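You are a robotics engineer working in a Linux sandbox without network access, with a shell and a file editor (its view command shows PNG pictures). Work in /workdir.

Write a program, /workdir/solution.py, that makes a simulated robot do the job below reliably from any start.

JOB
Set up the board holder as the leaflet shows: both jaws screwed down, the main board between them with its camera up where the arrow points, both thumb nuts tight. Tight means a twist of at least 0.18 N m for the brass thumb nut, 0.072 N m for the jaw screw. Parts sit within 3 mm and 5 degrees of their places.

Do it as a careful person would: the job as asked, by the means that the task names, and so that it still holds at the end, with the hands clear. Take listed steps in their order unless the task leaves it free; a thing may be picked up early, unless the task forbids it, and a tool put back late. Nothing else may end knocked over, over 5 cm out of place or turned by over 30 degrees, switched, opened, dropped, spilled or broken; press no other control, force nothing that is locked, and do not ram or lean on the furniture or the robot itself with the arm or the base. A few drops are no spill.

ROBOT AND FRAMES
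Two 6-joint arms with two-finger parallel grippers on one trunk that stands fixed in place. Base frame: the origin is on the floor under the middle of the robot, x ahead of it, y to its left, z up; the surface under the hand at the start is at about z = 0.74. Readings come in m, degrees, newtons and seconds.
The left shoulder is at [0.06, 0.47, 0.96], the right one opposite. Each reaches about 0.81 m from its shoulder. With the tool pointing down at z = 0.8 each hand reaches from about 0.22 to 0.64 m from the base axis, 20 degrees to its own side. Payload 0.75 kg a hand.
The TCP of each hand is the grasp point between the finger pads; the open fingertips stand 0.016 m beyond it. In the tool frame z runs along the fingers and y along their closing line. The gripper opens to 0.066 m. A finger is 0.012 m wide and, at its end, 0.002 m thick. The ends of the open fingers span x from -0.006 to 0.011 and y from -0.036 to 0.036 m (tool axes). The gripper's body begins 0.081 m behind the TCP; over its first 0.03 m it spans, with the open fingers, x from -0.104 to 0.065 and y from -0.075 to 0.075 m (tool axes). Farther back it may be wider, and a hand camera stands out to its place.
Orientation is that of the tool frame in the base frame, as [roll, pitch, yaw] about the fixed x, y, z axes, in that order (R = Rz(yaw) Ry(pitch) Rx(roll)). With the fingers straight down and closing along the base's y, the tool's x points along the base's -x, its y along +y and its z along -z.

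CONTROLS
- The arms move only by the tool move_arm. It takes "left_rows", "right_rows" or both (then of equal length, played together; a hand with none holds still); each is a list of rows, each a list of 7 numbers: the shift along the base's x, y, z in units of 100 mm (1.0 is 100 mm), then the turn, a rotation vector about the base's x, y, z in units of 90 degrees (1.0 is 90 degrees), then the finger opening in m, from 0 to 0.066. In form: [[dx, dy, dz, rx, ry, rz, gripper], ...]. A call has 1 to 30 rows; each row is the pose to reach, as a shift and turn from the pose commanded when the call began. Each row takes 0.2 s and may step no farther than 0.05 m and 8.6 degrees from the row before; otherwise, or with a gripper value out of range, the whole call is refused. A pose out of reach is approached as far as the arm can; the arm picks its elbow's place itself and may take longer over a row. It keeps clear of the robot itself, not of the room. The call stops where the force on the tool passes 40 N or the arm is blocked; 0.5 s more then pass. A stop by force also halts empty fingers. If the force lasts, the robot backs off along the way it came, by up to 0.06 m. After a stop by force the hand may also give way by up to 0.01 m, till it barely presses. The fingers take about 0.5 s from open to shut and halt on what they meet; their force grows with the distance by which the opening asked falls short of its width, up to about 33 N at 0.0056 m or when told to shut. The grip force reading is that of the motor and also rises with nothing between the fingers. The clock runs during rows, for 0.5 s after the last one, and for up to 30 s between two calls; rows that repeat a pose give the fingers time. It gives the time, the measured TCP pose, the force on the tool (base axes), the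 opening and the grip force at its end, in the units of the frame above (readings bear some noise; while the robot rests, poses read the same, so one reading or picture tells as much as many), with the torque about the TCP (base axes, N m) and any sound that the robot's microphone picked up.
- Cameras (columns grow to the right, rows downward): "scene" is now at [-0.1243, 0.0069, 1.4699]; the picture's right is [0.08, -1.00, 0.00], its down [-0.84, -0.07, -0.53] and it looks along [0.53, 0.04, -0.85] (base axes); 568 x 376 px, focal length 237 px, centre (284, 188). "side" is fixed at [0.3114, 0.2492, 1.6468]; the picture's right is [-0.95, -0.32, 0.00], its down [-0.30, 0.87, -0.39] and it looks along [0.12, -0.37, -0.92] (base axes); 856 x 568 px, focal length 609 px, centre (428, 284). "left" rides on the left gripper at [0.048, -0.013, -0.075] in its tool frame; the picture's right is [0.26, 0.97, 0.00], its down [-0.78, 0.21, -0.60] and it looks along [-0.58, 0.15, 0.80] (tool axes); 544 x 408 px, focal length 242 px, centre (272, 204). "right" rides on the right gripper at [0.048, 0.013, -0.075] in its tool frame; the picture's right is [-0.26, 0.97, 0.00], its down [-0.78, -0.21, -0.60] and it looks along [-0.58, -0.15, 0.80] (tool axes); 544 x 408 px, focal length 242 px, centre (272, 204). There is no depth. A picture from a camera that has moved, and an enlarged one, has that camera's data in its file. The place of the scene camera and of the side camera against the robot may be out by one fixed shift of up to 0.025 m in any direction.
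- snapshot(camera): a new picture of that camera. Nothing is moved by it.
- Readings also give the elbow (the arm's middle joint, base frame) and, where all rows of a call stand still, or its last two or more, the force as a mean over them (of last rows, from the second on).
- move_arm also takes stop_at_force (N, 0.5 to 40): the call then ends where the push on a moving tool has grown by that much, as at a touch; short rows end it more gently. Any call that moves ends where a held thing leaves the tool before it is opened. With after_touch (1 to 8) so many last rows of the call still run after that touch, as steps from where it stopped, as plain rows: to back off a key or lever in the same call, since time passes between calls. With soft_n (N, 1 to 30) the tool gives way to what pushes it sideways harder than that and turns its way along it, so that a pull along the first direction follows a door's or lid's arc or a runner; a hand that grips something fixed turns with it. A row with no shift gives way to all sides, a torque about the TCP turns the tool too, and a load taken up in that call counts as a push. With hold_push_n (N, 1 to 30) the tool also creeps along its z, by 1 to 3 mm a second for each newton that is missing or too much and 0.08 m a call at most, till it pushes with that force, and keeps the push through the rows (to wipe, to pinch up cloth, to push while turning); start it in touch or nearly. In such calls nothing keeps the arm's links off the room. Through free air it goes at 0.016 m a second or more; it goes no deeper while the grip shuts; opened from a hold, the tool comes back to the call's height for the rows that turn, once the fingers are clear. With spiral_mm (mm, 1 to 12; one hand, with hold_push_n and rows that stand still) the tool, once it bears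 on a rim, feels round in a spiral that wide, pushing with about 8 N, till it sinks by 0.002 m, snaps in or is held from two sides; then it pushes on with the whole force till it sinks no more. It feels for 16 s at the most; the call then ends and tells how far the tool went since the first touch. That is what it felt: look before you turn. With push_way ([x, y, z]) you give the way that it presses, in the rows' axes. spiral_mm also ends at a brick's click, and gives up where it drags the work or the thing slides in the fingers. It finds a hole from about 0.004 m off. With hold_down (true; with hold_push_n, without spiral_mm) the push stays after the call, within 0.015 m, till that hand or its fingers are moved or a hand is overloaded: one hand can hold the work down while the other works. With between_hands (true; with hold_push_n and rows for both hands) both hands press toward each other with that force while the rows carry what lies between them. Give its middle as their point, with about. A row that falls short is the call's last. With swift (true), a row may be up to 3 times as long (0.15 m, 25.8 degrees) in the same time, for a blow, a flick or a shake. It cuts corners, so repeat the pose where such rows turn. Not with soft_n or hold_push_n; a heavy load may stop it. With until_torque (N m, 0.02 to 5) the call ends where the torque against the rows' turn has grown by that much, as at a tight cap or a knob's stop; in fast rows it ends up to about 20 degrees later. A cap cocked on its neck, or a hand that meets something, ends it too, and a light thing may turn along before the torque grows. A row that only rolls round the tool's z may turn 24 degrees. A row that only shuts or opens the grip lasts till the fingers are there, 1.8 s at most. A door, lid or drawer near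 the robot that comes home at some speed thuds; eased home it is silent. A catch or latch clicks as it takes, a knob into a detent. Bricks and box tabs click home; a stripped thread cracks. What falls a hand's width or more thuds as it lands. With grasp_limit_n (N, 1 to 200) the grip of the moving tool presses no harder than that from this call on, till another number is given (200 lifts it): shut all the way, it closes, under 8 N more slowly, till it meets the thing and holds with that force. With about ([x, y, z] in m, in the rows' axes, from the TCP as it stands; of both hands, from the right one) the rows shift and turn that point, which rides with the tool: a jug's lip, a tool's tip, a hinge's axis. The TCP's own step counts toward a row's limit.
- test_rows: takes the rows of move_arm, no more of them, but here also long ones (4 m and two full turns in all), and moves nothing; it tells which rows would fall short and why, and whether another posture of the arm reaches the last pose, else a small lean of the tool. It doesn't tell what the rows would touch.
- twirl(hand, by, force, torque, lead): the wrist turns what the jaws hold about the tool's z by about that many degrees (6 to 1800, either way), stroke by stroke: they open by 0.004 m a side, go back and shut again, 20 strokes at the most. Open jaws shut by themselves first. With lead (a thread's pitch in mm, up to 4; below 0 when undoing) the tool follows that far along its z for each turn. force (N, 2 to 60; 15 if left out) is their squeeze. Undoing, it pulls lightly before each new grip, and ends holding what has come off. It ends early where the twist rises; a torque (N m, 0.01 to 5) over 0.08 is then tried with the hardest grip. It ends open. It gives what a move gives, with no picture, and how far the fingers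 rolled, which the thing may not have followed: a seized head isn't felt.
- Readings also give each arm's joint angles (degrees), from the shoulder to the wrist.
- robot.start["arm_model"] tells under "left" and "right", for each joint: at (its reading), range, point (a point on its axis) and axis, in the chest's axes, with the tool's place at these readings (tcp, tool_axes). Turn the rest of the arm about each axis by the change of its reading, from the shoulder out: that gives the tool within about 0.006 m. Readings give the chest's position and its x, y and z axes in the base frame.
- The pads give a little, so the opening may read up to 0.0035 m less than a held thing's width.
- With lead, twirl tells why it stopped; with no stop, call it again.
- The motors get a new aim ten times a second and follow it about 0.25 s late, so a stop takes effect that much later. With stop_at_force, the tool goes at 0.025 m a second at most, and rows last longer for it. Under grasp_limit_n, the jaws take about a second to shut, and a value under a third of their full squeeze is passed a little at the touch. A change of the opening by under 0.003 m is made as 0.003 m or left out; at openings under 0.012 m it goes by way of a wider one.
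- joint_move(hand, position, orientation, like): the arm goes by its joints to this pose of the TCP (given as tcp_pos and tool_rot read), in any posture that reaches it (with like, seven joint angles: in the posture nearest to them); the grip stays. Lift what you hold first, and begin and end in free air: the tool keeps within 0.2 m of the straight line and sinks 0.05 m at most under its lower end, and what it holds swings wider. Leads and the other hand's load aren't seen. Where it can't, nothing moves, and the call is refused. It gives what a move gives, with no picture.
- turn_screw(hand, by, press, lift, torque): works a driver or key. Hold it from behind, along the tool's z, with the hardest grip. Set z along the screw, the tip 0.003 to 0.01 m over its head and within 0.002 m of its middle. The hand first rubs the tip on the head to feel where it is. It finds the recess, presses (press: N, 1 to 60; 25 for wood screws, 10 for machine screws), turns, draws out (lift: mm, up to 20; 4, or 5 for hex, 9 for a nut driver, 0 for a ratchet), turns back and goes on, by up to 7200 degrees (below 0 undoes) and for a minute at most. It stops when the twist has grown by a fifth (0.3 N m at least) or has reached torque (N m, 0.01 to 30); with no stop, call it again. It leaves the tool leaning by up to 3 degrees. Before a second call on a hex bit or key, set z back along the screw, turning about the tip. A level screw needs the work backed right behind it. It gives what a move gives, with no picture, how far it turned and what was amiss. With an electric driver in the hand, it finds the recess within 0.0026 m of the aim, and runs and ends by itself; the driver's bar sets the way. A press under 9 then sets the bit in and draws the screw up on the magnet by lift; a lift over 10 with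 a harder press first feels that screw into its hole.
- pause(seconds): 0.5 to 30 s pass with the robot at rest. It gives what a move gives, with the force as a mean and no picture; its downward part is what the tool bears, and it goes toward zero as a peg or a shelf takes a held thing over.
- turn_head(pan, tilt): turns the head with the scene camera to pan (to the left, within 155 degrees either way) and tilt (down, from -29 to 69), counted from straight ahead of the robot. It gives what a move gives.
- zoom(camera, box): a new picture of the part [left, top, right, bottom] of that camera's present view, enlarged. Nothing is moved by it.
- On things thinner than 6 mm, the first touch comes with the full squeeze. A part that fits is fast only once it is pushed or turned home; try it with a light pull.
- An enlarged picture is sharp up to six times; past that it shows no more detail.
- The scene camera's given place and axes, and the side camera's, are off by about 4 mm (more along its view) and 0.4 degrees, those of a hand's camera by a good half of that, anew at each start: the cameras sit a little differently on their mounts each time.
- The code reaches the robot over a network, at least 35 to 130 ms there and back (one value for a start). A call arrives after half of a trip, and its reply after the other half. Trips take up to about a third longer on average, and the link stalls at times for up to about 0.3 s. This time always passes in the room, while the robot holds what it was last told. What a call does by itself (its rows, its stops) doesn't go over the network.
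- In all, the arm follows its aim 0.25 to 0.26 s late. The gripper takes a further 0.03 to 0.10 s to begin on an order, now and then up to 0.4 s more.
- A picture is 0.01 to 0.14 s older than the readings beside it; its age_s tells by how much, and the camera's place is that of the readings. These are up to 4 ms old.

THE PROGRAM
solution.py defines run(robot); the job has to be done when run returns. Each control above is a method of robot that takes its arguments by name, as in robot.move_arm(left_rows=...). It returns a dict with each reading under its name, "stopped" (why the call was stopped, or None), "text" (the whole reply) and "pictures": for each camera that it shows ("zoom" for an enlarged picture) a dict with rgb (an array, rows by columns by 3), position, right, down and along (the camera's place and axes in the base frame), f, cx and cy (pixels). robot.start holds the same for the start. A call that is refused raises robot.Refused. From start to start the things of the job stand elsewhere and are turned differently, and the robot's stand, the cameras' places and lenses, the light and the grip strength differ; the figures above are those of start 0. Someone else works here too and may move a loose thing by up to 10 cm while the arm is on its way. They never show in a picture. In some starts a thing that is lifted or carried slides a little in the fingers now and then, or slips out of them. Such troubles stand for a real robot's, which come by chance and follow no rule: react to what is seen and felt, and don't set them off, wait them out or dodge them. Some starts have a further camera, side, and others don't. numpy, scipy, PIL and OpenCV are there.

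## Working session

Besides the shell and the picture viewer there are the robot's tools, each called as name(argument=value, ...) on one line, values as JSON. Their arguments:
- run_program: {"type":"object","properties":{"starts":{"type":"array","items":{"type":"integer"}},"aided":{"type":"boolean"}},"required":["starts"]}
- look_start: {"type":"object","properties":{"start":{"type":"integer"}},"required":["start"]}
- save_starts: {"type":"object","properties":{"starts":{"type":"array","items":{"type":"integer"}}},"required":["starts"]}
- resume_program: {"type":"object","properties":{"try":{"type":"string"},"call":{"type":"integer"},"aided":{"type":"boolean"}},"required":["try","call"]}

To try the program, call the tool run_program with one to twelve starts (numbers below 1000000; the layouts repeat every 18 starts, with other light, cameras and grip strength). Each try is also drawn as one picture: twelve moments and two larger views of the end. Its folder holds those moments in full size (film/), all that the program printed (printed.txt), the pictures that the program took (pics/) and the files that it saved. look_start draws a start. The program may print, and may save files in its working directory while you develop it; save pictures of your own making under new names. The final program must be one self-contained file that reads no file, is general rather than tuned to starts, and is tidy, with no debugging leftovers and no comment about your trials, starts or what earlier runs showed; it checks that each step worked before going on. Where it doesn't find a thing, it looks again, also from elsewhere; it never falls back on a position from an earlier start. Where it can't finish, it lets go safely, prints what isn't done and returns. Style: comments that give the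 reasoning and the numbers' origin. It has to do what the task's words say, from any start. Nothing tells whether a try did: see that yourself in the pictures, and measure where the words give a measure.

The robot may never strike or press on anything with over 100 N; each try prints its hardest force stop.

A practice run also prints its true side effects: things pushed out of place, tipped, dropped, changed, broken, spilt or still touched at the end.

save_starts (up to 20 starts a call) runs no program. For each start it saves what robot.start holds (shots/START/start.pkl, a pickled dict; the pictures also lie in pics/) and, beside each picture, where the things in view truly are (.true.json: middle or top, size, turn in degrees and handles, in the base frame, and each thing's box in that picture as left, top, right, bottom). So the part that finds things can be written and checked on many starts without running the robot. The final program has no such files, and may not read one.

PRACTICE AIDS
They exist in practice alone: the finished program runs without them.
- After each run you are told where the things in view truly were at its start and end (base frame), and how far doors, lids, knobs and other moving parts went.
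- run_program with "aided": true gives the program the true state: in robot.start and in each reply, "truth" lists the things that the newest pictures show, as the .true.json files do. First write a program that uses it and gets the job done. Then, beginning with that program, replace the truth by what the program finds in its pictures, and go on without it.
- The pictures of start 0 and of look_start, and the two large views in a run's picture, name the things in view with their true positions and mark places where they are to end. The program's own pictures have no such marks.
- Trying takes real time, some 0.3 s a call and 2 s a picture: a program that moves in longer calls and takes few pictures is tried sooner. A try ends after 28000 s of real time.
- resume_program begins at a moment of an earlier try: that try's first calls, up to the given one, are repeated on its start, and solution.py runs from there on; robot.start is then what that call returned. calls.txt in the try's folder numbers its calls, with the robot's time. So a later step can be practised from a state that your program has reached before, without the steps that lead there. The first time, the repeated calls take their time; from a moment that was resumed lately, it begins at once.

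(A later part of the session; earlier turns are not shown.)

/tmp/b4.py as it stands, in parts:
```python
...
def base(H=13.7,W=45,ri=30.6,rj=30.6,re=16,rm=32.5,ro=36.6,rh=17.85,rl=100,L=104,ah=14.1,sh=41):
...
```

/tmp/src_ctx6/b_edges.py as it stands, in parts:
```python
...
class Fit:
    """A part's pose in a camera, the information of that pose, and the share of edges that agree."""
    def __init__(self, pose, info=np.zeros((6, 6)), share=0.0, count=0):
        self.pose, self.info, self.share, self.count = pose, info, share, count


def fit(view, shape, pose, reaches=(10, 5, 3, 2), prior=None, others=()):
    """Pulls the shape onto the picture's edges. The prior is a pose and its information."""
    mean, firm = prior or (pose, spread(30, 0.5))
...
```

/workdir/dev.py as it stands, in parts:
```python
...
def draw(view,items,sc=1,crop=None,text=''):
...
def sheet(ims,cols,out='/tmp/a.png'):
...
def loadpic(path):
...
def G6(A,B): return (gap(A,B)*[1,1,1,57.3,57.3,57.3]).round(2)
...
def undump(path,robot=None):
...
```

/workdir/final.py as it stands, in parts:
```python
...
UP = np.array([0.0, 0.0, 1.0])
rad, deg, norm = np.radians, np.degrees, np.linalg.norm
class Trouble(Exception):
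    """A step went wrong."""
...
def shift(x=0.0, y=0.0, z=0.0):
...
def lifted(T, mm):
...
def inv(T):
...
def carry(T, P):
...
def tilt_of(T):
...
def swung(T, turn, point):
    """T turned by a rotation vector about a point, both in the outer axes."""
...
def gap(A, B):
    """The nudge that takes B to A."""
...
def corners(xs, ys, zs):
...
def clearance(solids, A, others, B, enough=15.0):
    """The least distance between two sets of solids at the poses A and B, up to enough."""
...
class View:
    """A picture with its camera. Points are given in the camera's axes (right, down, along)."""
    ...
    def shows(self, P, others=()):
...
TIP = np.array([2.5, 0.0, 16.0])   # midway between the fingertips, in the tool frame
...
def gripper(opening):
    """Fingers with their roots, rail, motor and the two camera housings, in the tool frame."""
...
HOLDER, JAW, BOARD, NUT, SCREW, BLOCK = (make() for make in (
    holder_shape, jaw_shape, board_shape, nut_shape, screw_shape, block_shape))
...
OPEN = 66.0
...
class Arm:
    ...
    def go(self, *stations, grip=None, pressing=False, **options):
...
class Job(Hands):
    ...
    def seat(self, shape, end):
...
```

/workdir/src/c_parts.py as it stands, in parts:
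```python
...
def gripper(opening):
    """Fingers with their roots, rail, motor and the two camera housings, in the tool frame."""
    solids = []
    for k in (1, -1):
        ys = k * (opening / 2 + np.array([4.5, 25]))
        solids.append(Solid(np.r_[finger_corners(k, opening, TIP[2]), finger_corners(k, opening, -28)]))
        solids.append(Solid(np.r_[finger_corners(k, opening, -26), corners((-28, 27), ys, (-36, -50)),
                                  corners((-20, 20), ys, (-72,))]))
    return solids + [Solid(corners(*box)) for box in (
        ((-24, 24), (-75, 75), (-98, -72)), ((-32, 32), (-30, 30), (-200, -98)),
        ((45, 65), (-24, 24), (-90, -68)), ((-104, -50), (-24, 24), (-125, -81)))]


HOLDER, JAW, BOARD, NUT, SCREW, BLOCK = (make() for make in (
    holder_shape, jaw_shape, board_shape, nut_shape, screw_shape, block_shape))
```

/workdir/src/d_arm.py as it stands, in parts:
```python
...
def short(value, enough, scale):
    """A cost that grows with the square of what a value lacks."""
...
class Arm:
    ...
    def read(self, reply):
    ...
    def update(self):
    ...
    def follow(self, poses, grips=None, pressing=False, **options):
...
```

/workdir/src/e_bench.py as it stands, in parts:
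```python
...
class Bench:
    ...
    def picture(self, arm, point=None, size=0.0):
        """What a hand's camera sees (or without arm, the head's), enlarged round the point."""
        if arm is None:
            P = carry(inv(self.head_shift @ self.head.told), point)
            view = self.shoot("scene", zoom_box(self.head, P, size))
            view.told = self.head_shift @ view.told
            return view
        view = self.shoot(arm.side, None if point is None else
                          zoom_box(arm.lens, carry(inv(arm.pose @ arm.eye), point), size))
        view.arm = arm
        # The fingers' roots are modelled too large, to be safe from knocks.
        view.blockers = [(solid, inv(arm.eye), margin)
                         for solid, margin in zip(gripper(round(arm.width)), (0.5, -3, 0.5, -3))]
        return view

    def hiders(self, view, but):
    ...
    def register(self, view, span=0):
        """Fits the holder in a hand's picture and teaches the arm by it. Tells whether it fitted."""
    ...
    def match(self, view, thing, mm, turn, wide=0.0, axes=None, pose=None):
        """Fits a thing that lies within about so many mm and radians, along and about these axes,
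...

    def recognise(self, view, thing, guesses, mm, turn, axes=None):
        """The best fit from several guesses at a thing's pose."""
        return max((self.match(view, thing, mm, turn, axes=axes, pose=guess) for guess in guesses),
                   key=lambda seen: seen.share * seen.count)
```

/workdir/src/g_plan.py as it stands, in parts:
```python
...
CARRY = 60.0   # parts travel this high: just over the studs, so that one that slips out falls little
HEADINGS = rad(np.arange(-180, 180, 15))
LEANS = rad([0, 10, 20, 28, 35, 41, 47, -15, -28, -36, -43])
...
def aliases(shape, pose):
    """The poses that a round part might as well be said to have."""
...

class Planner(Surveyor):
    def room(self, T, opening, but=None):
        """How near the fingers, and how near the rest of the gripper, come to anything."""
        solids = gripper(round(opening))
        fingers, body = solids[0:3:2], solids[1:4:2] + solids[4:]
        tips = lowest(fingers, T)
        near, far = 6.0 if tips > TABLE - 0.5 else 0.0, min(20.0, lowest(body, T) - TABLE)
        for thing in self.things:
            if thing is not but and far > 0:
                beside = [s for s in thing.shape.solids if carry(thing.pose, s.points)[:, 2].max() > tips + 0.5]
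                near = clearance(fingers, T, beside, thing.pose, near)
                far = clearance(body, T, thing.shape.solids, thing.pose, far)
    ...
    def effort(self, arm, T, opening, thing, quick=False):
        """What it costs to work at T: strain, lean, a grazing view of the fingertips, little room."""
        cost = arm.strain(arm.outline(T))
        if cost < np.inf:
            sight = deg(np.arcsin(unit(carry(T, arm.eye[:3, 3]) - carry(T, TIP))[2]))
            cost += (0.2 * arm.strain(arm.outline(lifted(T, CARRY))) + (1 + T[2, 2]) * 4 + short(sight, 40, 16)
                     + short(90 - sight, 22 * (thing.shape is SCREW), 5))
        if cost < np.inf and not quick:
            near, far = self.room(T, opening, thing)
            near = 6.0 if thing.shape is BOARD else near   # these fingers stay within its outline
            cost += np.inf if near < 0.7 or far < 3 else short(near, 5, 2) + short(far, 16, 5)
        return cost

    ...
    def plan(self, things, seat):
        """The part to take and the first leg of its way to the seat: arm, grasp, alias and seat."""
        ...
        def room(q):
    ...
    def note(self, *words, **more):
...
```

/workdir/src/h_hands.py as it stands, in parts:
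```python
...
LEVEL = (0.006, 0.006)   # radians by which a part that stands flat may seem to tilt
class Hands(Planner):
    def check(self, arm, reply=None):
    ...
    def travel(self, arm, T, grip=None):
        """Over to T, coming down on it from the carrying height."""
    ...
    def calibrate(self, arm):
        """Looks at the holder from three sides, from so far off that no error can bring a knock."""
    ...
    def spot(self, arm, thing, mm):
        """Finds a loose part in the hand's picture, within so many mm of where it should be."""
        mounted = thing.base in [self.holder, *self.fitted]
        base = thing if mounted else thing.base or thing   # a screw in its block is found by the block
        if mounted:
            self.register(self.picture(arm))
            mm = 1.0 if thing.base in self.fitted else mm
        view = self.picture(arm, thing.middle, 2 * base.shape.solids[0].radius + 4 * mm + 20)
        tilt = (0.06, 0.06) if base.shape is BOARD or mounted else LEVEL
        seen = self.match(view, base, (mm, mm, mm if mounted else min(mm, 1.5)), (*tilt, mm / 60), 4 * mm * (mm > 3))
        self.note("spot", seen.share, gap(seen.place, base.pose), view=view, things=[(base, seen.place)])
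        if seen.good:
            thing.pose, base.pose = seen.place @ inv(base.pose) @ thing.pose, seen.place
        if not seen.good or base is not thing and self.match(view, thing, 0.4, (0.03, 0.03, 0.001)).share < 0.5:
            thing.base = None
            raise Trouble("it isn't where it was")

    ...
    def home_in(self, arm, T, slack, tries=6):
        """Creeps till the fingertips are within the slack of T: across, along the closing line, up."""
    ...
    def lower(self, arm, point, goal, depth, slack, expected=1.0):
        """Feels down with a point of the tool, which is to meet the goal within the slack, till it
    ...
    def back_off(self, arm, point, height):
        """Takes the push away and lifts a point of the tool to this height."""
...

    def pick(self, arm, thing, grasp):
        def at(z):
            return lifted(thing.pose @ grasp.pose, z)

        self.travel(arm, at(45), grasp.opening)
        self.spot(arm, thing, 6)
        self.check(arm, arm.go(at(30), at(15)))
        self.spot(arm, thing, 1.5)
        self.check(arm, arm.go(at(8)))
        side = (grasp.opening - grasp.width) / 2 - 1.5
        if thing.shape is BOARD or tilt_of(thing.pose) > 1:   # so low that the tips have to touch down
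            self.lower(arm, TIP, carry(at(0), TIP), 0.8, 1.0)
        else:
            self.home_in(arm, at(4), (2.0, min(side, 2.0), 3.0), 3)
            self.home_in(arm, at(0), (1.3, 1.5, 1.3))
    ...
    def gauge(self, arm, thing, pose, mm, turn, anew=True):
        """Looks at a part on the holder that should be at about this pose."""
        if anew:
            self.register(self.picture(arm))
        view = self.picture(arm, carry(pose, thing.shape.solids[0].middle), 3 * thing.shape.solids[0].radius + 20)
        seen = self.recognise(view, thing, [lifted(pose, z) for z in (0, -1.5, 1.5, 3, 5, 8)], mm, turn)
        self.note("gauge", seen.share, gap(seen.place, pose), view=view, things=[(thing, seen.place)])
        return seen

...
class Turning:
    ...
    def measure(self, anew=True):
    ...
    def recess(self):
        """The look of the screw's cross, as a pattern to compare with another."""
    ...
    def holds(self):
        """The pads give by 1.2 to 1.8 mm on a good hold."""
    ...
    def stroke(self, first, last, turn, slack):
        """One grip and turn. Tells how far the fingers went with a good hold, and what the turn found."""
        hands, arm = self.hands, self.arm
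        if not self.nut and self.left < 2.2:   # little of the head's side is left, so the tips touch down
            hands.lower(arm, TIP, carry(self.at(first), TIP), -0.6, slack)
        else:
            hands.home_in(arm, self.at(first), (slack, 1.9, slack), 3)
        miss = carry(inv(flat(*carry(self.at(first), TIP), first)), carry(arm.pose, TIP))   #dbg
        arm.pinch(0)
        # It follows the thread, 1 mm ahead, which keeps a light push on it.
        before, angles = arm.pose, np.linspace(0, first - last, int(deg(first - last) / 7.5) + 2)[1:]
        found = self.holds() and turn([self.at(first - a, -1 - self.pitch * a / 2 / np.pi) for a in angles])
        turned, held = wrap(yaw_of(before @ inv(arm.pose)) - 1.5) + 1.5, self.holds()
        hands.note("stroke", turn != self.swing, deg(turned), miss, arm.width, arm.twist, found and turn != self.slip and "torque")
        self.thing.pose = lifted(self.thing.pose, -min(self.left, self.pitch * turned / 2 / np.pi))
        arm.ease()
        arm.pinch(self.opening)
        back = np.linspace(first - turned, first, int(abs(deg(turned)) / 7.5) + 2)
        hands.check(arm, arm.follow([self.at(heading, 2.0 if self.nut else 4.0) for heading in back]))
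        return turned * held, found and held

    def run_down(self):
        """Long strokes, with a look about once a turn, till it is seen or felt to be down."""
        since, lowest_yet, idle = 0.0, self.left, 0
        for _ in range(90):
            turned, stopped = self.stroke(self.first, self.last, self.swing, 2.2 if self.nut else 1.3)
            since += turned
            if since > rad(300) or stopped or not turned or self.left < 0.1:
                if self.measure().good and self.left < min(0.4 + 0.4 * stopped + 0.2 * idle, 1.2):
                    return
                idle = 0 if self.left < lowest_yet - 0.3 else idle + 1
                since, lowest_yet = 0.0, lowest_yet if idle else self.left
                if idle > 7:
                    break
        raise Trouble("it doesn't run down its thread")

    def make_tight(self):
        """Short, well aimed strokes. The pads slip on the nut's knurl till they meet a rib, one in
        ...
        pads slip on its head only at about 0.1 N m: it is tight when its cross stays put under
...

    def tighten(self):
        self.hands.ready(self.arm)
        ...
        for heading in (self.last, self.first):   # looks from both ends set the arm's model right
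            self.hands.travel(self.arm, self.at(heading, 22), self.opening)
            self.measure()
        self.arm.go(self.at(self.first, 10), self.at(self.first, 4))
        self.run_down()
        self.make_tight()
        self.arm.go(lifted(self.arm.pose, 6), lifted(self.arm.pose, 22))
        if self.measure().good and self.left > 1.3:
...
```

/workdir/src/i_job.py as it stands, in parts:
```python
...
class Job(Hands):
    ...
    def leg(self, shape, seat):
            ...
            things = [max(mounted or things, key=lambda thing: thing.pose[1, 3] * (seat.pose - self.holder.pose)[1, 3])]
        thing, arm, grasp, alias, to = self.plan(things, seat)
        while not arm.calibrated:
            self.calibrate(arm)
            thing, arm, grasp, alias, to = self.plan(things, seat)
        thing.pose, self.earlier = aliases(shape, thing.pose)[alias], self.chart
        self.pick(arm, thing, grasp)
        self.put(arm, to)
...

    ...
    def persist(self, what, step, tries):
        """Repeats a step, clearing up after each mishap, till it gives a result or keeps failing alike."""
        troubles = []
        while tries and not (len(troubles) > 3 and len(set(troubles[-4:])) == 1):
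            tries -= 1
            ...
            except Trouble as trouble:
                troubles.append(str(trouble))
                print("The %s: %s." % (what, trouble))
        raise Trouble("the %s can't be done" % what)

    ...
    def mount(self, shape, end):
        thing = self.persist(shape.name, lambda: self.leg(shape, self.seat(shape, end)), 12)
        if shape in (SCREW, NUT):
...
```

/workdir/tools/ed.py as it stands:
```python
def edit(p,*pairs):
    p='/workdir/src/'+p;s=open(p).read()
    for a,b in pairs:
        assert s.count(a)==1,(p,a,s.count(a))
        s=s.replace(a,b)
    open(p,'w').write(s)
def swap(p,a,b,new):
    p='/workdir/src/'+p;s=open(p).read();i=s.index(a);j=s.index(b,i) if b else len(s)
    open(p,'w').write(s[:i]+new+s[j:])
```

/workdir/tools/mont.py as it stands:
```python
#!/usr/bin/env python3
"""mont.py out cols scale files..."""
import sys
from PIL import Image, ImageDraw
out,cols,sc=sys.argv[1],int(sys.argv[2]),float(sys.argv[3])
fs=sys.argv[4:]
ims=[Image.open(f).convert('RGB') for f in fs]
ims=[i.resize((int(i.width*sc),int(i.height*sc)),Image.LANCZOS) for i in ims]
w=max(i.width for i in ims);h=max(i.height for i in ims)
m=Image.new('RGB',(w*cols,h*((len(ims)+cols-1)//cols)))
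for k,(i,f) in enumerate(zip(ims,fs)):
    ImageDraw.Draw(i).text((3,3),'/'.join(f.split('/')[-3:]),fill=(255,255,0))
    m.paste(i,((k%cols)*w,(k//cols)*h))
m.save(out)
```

```bash
cd /workdir && rm steps.py; grep -B9 -A12 'c1563 STOP' runs/062_start32/log.txt | grep -v ' reg ' | cut -c1-125; grep 'stroke\|twist' runs/062_start32/log.txt | tail -12 | cut -c1-100; python - <<'E'
import json
for l in open('/workdir/runs/062_start32/moves.txt'):
    m=json.loads(l)
    if m[0] in(1556,1558,1561,1563,1566): print(m[:5],'q0',m[6],'goal',m[9],'q',m[11])
E
rm -f /tmp/a.png; python tools/mont.py /tmp/a.png 2 0.9 runs/062_start35/d0{08,10,51,53}.jpg
```

```text
c1523 gauge 0.90 [0.24 0.29 -0.16 -0.04 0.42 -0.00] #109
c1528 stroke False 179.46 [1.5 1.2 -2.0] 26.60 0.11 False
c1536 stroke False 179.33 [-1.7 -0.6 0.4] 26.40 0.07 False
c1541 gauge 0.90 [-0.04 0.28 -0.19 -0.19 0.40 -0.00] #110
c1546 stroke False 179.79 [0.4 -2.2 -0.6] 26.40 0.04 False
c1553 stroke False 179.96 [0.3 -0.6 -1.1] 26.60 0.00 False
c1558 gauge 0.86 [0.19 0.40 0.20 -0.13 0.47 -0.00] #111
c1563 STOP stopped in row 18 (right hand): the arm was blocked (hand on something outside); the commanded pose is now the mea
c1563 stroke False 92.06 [2.2 0.7 -4.8] 26.40 -0.08 False
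c1566 STOP stopped in row 12 (right hand): the arm was blocked (hand on something outside); the commanded pose is now the mea
c1566 !! tighten the right arm was stopped: stopped in row 12 (right hand): the arm was blocked (hand on something outside); 
c1568 == tighten thumb nut t=2062/1770
c1568 sweep 1.75 right [0.0 190.0 10.0]
c1572 gauge 0.97 [-0.32 0.07 -0.12 0.06 -0.67 0.00] #112
c1577 gauge 0.88 [0.27 0.13 0.33 -0.00 0.54 -0.00] #113
c1583 stroke False 43.11 [-1.8 -0.9 3.4] 26.40 -0.08 torque
c1588 gauge 0.86 [0.10 0.25 -0.27 -0.10 0.52 -0.00] #114
c1563 stroke False 92.06 [2.2 0.7 -4.8] 26.40 -0.08 False
c1583 stroke False 43.11 [-1.8 -0.9 3.4] 26.40 -0.08 torque
c1596 twist 0.27
c1596 stroke True 38.62 [-0.3 0.1 1.0] 26.60 0.22 False
c1604 twist 0.38
c1604 stroke True 24.31 [1.5 -0.5 -0.8] 26.90 0.38 torque
c1613 twist 0.84
c1613 stroke True 28.11 [-0.7 0.7 -0.9] 26.90 0.84 torque
c1624 twist 0.29
c1624 stroke True 39.02 [1.3 -0.5 -1.8] 27.40 0.20 False
c1633 twist 0.37
c1633 stroke True 24.93 [1.9 0.1 -1.6] 26.40 0.37 torque
[1556, 'right', False, False, 25] q0 [35.754, 54.756, 54.58, -2.453, 64.785, 28.796] goal [34.654, 57.118, 48.715, 2.068, 72.833, -153.153] q [34.128, 59.295, 43.457, 3.695, 78.176, -153.541]
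[1561, 'right', False, False, 1] q0 [34.625, 57.41, 49.189, 1.888, 71.87, -153.192] goal [34.693, 57.04, 49.349, 1.888, 72.079, -153.123] q [34.741, 57.42, 49.538, 1.848, 72.091, -153.156]
[1563, 'right', True, True, 25] q0 [34.831, 57.365, 49.628, 1.896, 72.146, -153.178] goal [35.284, 57.511, 49.392, 1.112, 70.194, -60.468] q [35.284, 57.511, 49.392, 1.112, 70.194, -60.468]
[1566, 'right', False, True, 14] q0 [35.445, 57.477, 49.433, 1.211, 71.166, -60.451] goal [33.634, 58.561, 46.948, 2.86, 74.704, -98.965] q [33.634, 58.561, 46.948, 2.86, 74.704, -98.965]
```

View /tmp/a.png

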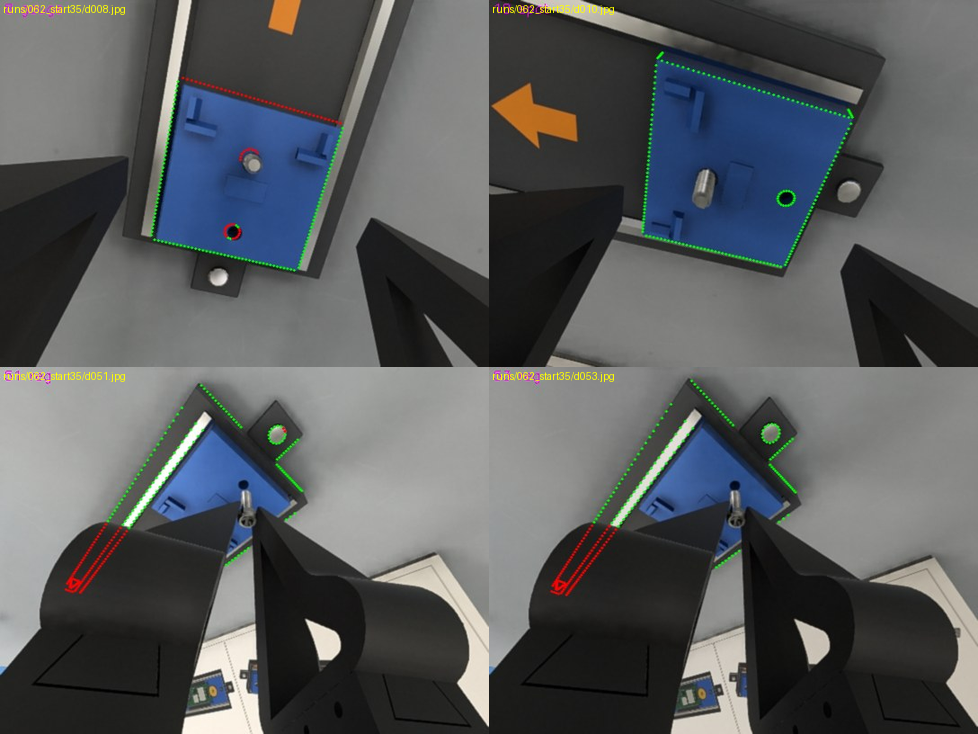

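```bash
cd /workdir && grep -A8 'c81 == sits\|== sits left jaw' runs/062_start35/log.txt | head -9 | cut -c1-110; cat > /tmp/b.py <<'E'
exec(open('/workdir/dev.py').read())
R='/workdir/runs/062_start35'
job=undump(sorted(glob.glob(R+'/ck*_mount.pkl'))[0])[0]
c=int([l for l in open(R+'/log.txt') if l.strip().endswith('#51')][0].split()[0][1:])
fs=sorted(glob.glob(R+'/pics/*_left.png'),key=lambda f:abs(int(os.path.basename(f).split('_')[0])-c));print(c,fs[0])
ims=[]
for f,w in((fs[0],7.8),(R+'/pics/000_left.png' if os.path.exists(R+'/pics/000_left.png') else sorted(fs)[0],66)):
    v=View(loadpic(f));arm=job.arms[0];im=np.clip(v.rgb*1.6,0,255).astype(np.uint8)
    u,w_=np.meshgrid(np.arange(544),np.arange(408));P=v.ray(np.stack([u,w_],-1)).reshape(-1,3)*300
    for mg,col in((-3,(255,0,0)),(1,(0,255,0))):
        v.blockers=[(s,inv(arm.eye),m) for s,m in zip(gripper(round(w)),(0.5,mg,0.5,mg))]
        m=(~v.shows(P)).reshape(408,544).astype(np.uint8)
        cv2.drawContours(im,cv2.findContours(m,cv2.RETR_LIST,cv2.CHAIN_APPROX_NONE)[0],-1,col,1)
    ims.append(im)
sheet(ims,2)
E
rm -f /tmp/a.png; python /tmp/b.py
```

```text
c79 == sits left jaw [545.9 79.9 753.8] t=77/65
c80 reg l True [-0.13 -0.34 0.19 0.05 0.01 0.01] (h89 l-16)
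c81 gauge 0.80 [0.6 0.4 2.6 -1.2 1.0 0.1] #7
c83 reg l True [-0.04 0.13 0.09 0.01 0.01 -0.01] (h90 l-16)
c84 gauge 0.65 [1.0 -1.2 3.8 0.2 -0.0 -0.0] #8
c86 reg l True [0.15 -0.06 -0.07 0.01 -0.01 0.01] (h89 l-16)
c87 gauge 0.66 [0.8 -1.1 4.5 0.1 -0.1 -0.0] #9
c87 !! sits it sits askew
c98 survey jaw(547,80,762) jaw(532,-194,747) nut(408,-128,747) nut(444,-233,747) ard(353,2,747) ock(479,225,74
576 /workdir/runs/062_start35/pics/623_left.png
```

View /tmp/a.png

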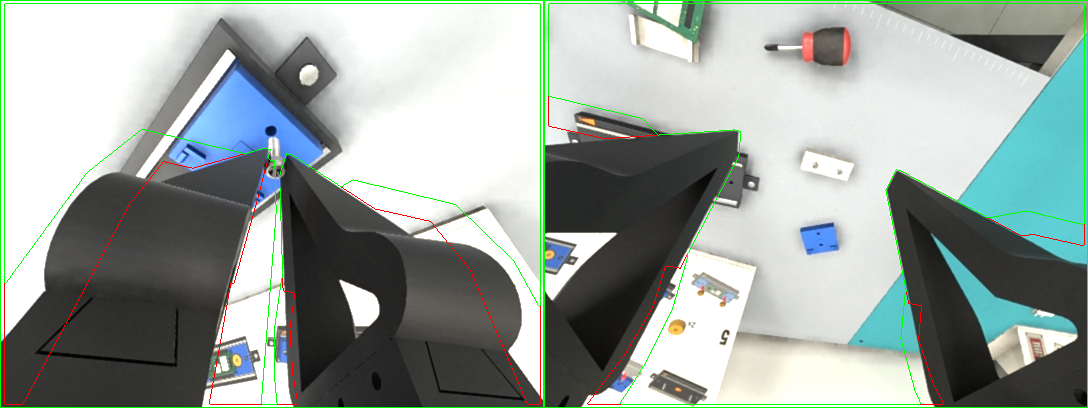

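```bash
cd /workdir && cat > /tmp/e.py <<'E'
exec(open('/workdir/tools/ed.py').read())
edit('c_parts.py',("np.array([4.5, 25])","np.array([4.5, 26.5])"),("corners((-28, 27), ys, (-36, -50))","corners((-28, 24), ys, (-36, -50))"))
swap('e_bench.py',"        # The fingers' roots are modelled","        return view\n\n    def hiders","        view.blockers = [(solid, inv(arm.eye), 0.5) for solid in gripper(round(arm.width))[:4]]\n")
E
python /tmp/e.py; cat > /tmp/b.py <<'E'
exec(open('/workdir/dev.py').read())
R='/workdir/runs/062_start35'
job=undump(sorted(glob.glob(R+'/ck*_put.pkl'),key=lambda f:int(f.split('ck')[-1].split('_')[0]))[0])[0];arm=job.arms[0];thing=arm.held;arm.held=None
M={json.loads(l)[0]:json.loads(l) for l in open(R+'/moves.txt')}
arm.q=rad(M[82][11]);arm.update()
fs=sorted(glob.glob(R+'/pics/*.png'),key=lambda f:int(os.path.basename(f).split('_')[0]))
pc=[int(l.split()[0]) for l in open(R+'/calls.txt') if l[0].isdigit() and l.split()[3] in('snapshot','zoom')]
fs=[f for f in fs if not os.path.basename(f).startswith('000')];by=dict(zip(pc,fs));print(by[83],by[84])
def V(c):
    v=View(loadpic(by[c]));v.arm=arm;v.blockers=[(s,inv(arm.eye),.5) for s in gripper(66)[:4]];return v
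print(job.register(V(83),15));v=V(84);due=job.seat(JAW,-1).pose;ims=[]
for z,mm in((0,.3),(0,2.5),(3,2.5)):
    s=job.match(v,thing,mm,.01 if mm<1 else .04,pose=lifted(due,z));print(z,mm,round(s.share,2),s.count,G6(s.place,due))
    ims.append(draw(v,[(JAW,s.pose,job.hiders(v,thing))],2,(130,50,400,320)))
sheet(ims[:2],2)
E
rm -f /tmp/a.png; python /tmp/b.py
```

```text
/workdir/runs/062_start35/pics/094_left.png /workdir/runs/062_start35/pics/095_zoom.png
True
0 0.3 0.83 148 [-0.3   0.25 -0.47 -0.27 -0.21  0.11]
0 2.5 0.65 122 [ 1.02 -1.12  3.83  0.17 -0.12 -0.01]
3 2.5 0.65 122 [ 1.02 -1.12  3.83  0.14 -0.1  -0.01]
```

View /tmp/a.png

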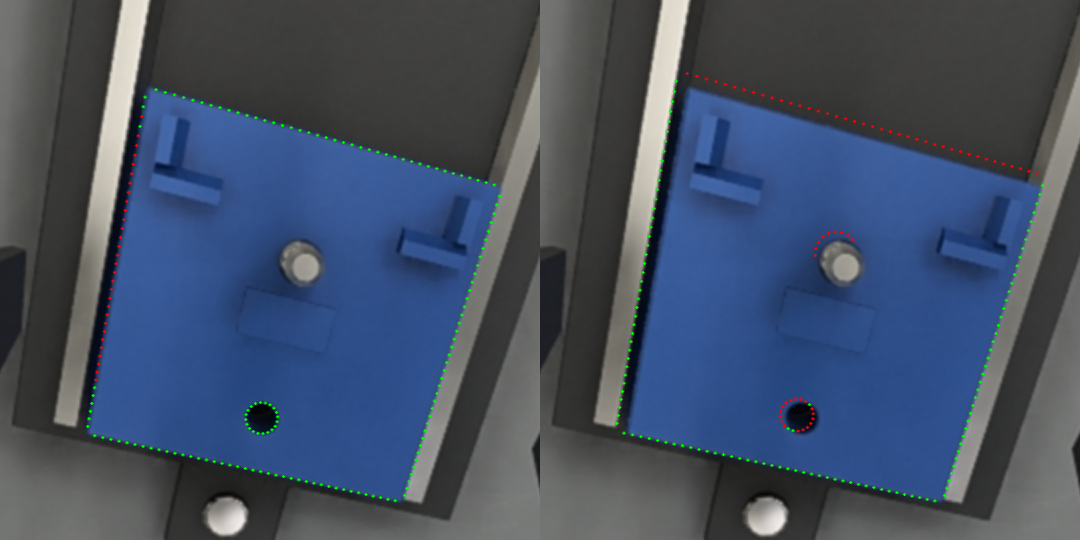

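```bash
cd /workdir && cat > /tmp/e.py <<'E'
exec(open('/workdir/tools/ed.py').read())
# keep-out before the trunk, and postures that have failed
edit('g_plan.py',('''HEADINGS = rad''','''TRUNK = 187.0  # the robot keeps its grippers ahead of this x, as test_rows tells
HEADINGS = rad'''),
('''class Planner(Surveyor):
''','''class Planner(Surveyor):
    mishaps = ()   # the arm and the pose of each failed try at the present step

'''),
('''        """What it costs to work at T: strain, lean, a grazing view of the fingertips, little room."""
''','''        """What it costs to work at T: strain, lean, a grazing view of the fingertips, a posture
        that has failed here before, and little room."""
'''),
('''                     + short(90 - sight, 22 * (thing.shape is SCREW), 5))
''','''                     + short(90 - sight, 22 * (thing.shape is SCREW), 5))
            cost += sum(2.5 for failed, F in self.mishaps if failed is arm and norm((F - T)[:2, 3]) < 60
                        and np.trace(F[:3, :3].T @ T[:3, :3]) > 1 + 2 * np.cos(rad(25)))
            ahead = min(carry(inv(arm.mount) @ T, solid.points)[:, 0].min() for solid in gripper(OPEN)[6:]) - TRUNK
            cost += np.inf if ahead < 5 else short(ahead, 30, 10)
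'''))
edit('e_bench.py',('''    def recognise(''','''    def relocate(self, thing, pose):
        """Moves a thing, and with it what stands in it."""
        for other in self.loose:
            if other.base is thing:
                other.pose = pose @ inv(thing.pose) @ other.pose
        thing.pose = pose

    def recognise('''))
edit('h_hands.py',('''        seen = self.match(view, base, (mm, mm, mm if mounted else min(mm, 1.5)), (*tilt, mm / 60), 4 * mm * (mm > 3))
''','''        if base.shape is SCREW and tilt_of(base.pose) > 1 and mm > 3:   # from afar, its ends are easily mixed up
            steps = mm * np.arange(-2, 3)
            guesses = [shift(*way) @ swung(base.pose, UP * yaw, base.middle)
                       for way in corners(steps, steps, (0,)) for yaw in HEADINGS]
            seen = self.recognise(view, base, guesses, (mm / 2, mm / 2, 1.5), (*tilt, 0.12))
        else:
            seen = self.match(view, base, (mm, mm, mm if mounted else min(mm, 1.5)), (*tilt, mm / 60), 4 * mm * (mm > 3))
'''),
('''            thing.pose, base.pose = seen.place @ inv(base.pose) @ thing.pose, seen.place
''','''            self.relocate(base, seen.place)
'''),
('''    def pick(self, arm, thing, grasp):
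        def at(z):
            return lifted(thing.pose @ grasp.pose, z)

        self.travel(arm, at(45), grasp.opening)
        self.spot(arm, thing, 6)
''','''    def approach(self, arm, thing, grasp):
        """Hovers over a part and looks at it and its close neighbours. Tells whether the plan holds."""
        planned = thing.pose @ grasp.pose
        self.travel(arm, lifted(planned, 45), grasp.opening)
        self.spot(arm, thing, 6)
        for other in self.loose:
            if other not in (thing, thing.base) and not other.base and clearance(
                    other.shape.solids, other.pose, thing.shape.solids, thing.pose) < 15:
                seen = self.match(self.picture(arm), other, (4, 4, 1.5), (*LEVEL, 0.07))
                self.note("neighbour", seen.share, gap(seen.place, other.pose))
                self.relocate(other, seen.place if seen.good else other.pose)
        T = thing.pose @ grasp.pose
        return norm(gap(T, planned)[3:]) < rad(12) and self.effort(arm, T, grasp.opening, thing) < np.inf

    def pick(self, arm, thing, grasp):
        def at(z):
            return lifted(thing.pose @ grasp.pose, z)

'''),
('''        seen = self.recognise(view, thing, [lifted(pose, z) for z in (0, -1.5, 1.5, 3, 5, 8)], mm, turn)
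''','''        guesses = [lifted(pose, z) for z in (0, -1.5, 1.5, 3, 5, 8)]
        # A short search as well, since a wide one can be drawn off by the rails' bright edges.
        seen = max((self.recognise(view, thing, guesses, np.minimum(mm, most), turn) for most in (0.7, 9)), key=Fit.worth)
'''),
('''        if not self.nut and self.left < 2.2:   # little of the head's side is left, so the tips touch down
            hands.lower(arm, TIP, carry(self.at(first), TIP), -0.6, slack)
        else:
            hands.home_in(arm, self.at(first), (slack, 1.9, slack), 3)
''','''        goal, touching = carry(self.at(first), TIP), not self.nut and self.left < 2.2
        if carry(arm.pose, TIP)[2] < goal[2] - 1.5:
            hands.back_off(arm, TIP, goal[2] + 3)
        # Once little of the screw's head is left to hold, the tips go down on the jaw.
        hands.lower(arm, TIP, goal, *((-0.6, slack) if touching else (-1.0, slack, -1)))
'''),
("[self.at(heading, 2.0 if self.nut else 4.0) for heading in back]","[self.at(heading, 4.5) for heading in back]"),
('''        """Long strokes, with a look about once a turn, till it is seen or felt to be down."""
        since, lowest_yet, idle = 0.0, self.left, 0
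''','''        """Long strokes, with a look about once a turn, till it is seen or felt to be down. They end
        well short of the nut's seat, since a stop on torque comes up to 20 degrees late."""
        since, lowest_yet, idle, enough = 0.0, self.left, 0, 1.3 if self.nut else 0.1
'''),
('''or self.left < 0.1:
                if self.measure().good and self.left < min(0.4 + 0.4 * stopped + 0.2 * idle, 1.2):''','''or self.left < enough:
                if self.measure().good and self.left < enough + min(0.3 + 0.4 * stopped + 0.2 * idle, 1.1):'''),
("            self.hands.travel(self.arm, self.at(heading, 22)","            self.hands.travel(self.arm, self.at(heading, 22)"),
('''        self.arm.go(self.at(self.first, 10), self.at(self.first, 4))
        self.run_down()
        self.make_tight()
''','''        self.arm.go(self.at(self.first, 10), self.at(self.first, 6))
        self.run_down()
        if not (self.nut_tight() if self.nut else self.screw_tight()):
            raise Trouble("it can't be felt to be tight")
'''),
('''        for _ in range(90):
            turned, stopped''','''        for _ in range(90):
            if self.left < enough and self.nut:
                return
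            turned, stopped'''))
swap('h_hands.py','''    def make_tight(self):''','''    def tighten(self):''','''    def nut_tight(self):
        """The pads slip on the knurl till they meet a rib, one in 30 degrees; then the wrist feels
        the twist. It has to be felt in three strokes."""
        firm = 0
        for _ in range(24):
            firm += self.stroke(self.first, self.last, self.wrench, 2.0)[1]
            if firm == 3:
                return True
        return False

    def screw_tight(self):
        """The screw's twist is too small to feel, but the pads slip on its head only at about 0.1 N m.
        It is tight when its cross stays put under short, well aimed strokes; seven of them make up
        for a poor hold in some."""
        middle, half = (self.first + self.last) / 2, min(rad(20), (self.first - self.last) / 2)
        self.hands.check(self.arm, self.arm.follow(
            [self.at(heading, 4.5) for heading in np.linspace(self.first, middle + half, 12)]))
        firm, cross = 0, self.recess()
        for _ in range(30):
            turned, _ = self.stroke(middle + half, middle - half, self.slip, 0.8)
            before, cross = cross, self.recess()
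            firm += turned > half and before @ cross > 0.75
            self.hands.note("cross", before @ cross)
            if firm == 7:
                return True
        return False

''')
edit('b_edges.py',('''self.pose, self.info, self.share, self.count = pose, info, share, count
''','''self.pose, self.info, self.share, self.count = pose, info, share, count

    def worth(self):
        return self.share * self.count
'''))
edit('e_bench.py',('''for guess in guesses),
                   key=lambda seen: seen.share * seen.count)''','''for guess in guesses), key=Fit.worth)'''))
edit('i_job.py',('''        thing, arm, grasp, alias, to = self.plan(things, seat)
        while not arm.calibrated:
            self.calibrate(arm)
            thing, arm, grasp, alias, to = self.plan(things, seat)
        thing.pose, self.earlier = aliases(shape, thing.pose)[alias], self.chart
''','''        for _ in range(6):   # what a hand's camera finds may call for another plan
            thing, arm, grasp, alias, to = self.plan(things, seat)
            thing.pose = aliases(shape, thing.pose)[alias]
            if not arm.calibrated:
                self.calibrate(arm)
            elif self.approach(arm, thing, grasp):
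                break
        else:
            raise Trouble("no plan for it holds")
        self.earlier = self.chart
'''),
('''        troubles = []
        while''','''        troubles, self.mishaps = [], []
        while'''),
('''                troubles.append(str(trouble))
''','''                troubles.append(str(trouble))
                self.mishaps += [(arm, arm.pose) for arm in self.arms if not arm.parked]
'''),
("len(troubles) > 3 and len(set(troubles[-4:])) == 1","len(troubles) > 5 and len(set(troubles[-6:])) == 1"),
("self.seat(shape, end)), 12)","self.seat(shape, end)), 14)"))
E
python /tmp/e.py; python build.py; sed -n '/def run_down/,/raise Trouble/p' src/h_hands.py
```

```text
1956 lines
    def run_down(self):
        """Long strokes, with a look about once a turn, till it is seen or felt to be down. They end
        well short of the nut's seat, since a stop on torque comes up to 20 degrees late."""
        since, lowest_yet, idle, enough = 0.0, self.left, 0, 1.3 if self.nut else 0.1
        for _ in range(90):
            if self.left < enough and self.nut:
                return
            turned, stopped = self.stroke(self.first, self.last, self.swing, 2.2 if self.nut else 1.3)
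            since += turned
            if since > rad(300) or stopped or not turned or self.left < enough:
                if self.measure().good and self.left < enough + min(0.3 + 0.4 * stopped + 0.2 * idle, 1.1):
                    return
                idle = 0 if self.left < lowest_yet - 0.3 else idle + 1
                since, lowest_yet = 0.0, lowest_yet if idle else self.left
                if idle > 7:
                    break
        raise Trouble("it doesn't run down its thread")
```

```bash
cd /workdir && ls && wc -l src/*.py && cat hook.py | head -120
```

```text
__pycache__
build.py
dev.py
final.py
hook.py
pics
resume.txt
runs
shots
solution.py
src
start0
tools
xl.py
   141 src/a_geom.py
   231 src/b_edges.py
   131 src/c_parts.py
   247 src/d_arm.py
   113 src/e_bench.py
   241 src/f_survey.py
   249 src/g_plan.py
   441 src/h_hands.py
   175 src/i_job.py
  1969 total
"""development logging and checkpoints around the source parts"""
exec(open('/workdir/dev.py').read())
import traceback
_n=[0];_log=open('log.txt','w');_t0=time.time();_calls=[0,0.0]
def _fmt(w):
    if isinstance(w,np.ndarray) and w.shape==(6,): w=w*[1,1,1,57.3,57.3,57.3]
    if isinstance(w,np.ndarray): return '['+' '.join('%.2f'%x if abs(w).max()<.9 else '%.1f'%x for x in w.ravel())+']'
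    if isinstance(w,(float,np.floating)): return '%.2f'%w
    if isinstance(w,(list,tuple)): return '('+' '.join(map(_fmt,w))+')'
    return str(w)[:300]
def _note(self,*words,view=None,things=()):
    if words[0]=='survey': words=('survey',' '.join('%s(%d,%d,%d)'%(n[-3:],*p) for n,p in words[1]))
    line=' '.join(map(_fmt,words))
    if view is not None:
        _n[0]+=1;line+=' #%d'%_n[0]
        im=draw(view,[(t.shape,inv(view.camera)@p,self.hiders(view,t)) for t,p in things],text='%d %s'%(_n[0],words[0]))
        Image.fromarray(im).save('d%03d.jpg'%_n[0],quality=88)
    _log.write('c%d %s\n'%(_calls[0],line));_log.flush()
Planner.note=_note
_call=Bench.call
def call(self,control,**a):
    r=_call(self,control,**a);_calls[0]+=1;_calls[1]=r.get('clock',_calls[1]);globals()['LAST']=r
    if r.get('stopped') and 'torque' not in r['stopped']: _note(self,'STOP',r['stopped'])
    if 'truth' in r: globals()['TRUTH']=r['truth']
    return r
Bench.call=call
_reg=Bench.register
def register(self,view,span=0):
    old=view.arm.pose;g=_reg(self,view,span);self.note('reg',view.arm.side[0],g,gap(view.arm.pose,old),HL(view.arm.pose),**({} if g else dict(view=view,things=[(self.holder,self.holder.pose)])));return g
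Bench.register=register
def _save(self,name,args):
    dump('ck%d_%s.pkl'%(_calls[0],name),(self,name,args,_calls[0]),self.robot)
def _wrap(name):
    f=getattr(Job,name)
    def g(self,*a,**k):
        self.note('==',name,*[x.side if isinstance(x,Arm) else x.shape.name if isinstance(x,Thing) else x.name if isinstance(x,Shape) else HL(a[1].pose@x.pose) if isinstance(x,Grasp) else x.pose[:3,3] if isinstance(x,Seat) else x for x in a],'t=%d/%d'%(_calls[1],time.time()-_t0))
        if name in('mount','put','tighten'): _save(self,name,a)
        try: return f(self,*a,**k)
        except Trouble as e: self.note('!!',name,e);raise
    setattr(Job,name,g)
for _m in('mount','pick','put','tighten','calibrate','sits','scan'): _wrap(_m)
_run=run
def run(robot):
    try:
        if robot.start.get('clock',1)==0: _run(robot)
        else:
            path=open('/workdir/resume.txt').read().strip()
            job,name,args,_calls[0]=undump(path,robot)
            if os.path.exists('/workdir/probe.py'):
                exec(open('/workdir/probe.py').read(),globals());probe(job,*args)
            else:
                if name=='tighten': job.tighten(*args);job.todo.pop(0)
                job.finish()
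    except BaseException: s=traceback.format_exc();_log.write(s);print(s[-350:])
    _log.write('end t=%d/%d\n'%(_calls[1],time.time()-_t0));_log.flush()
_drive=Arm.drive;_moves=open('moves.txt','w')
def drive(self,angles,grips=None,pressing=False,**o):
    q0,g0,l0=self.q,self.goal,self.lag
    r=_drive(self,angles,grips,pressing,**o)
    _moves.write(json.dumps([_calls[0],self.side,bool(pressing),bool(r['stopped']),len(angles),bool(self.held)]+[np.round(deg(v),3).tolist() for v in(q0,g0,l0,self.goal,self.lag,self.q,self.play(self.q))]+[self.twist])+'\n');_moves.flush()
    return r
Arm.drive=drive
if os.path.exists('/workdir/steps.py'): exec(open('/workdir/steps.py').read())
```

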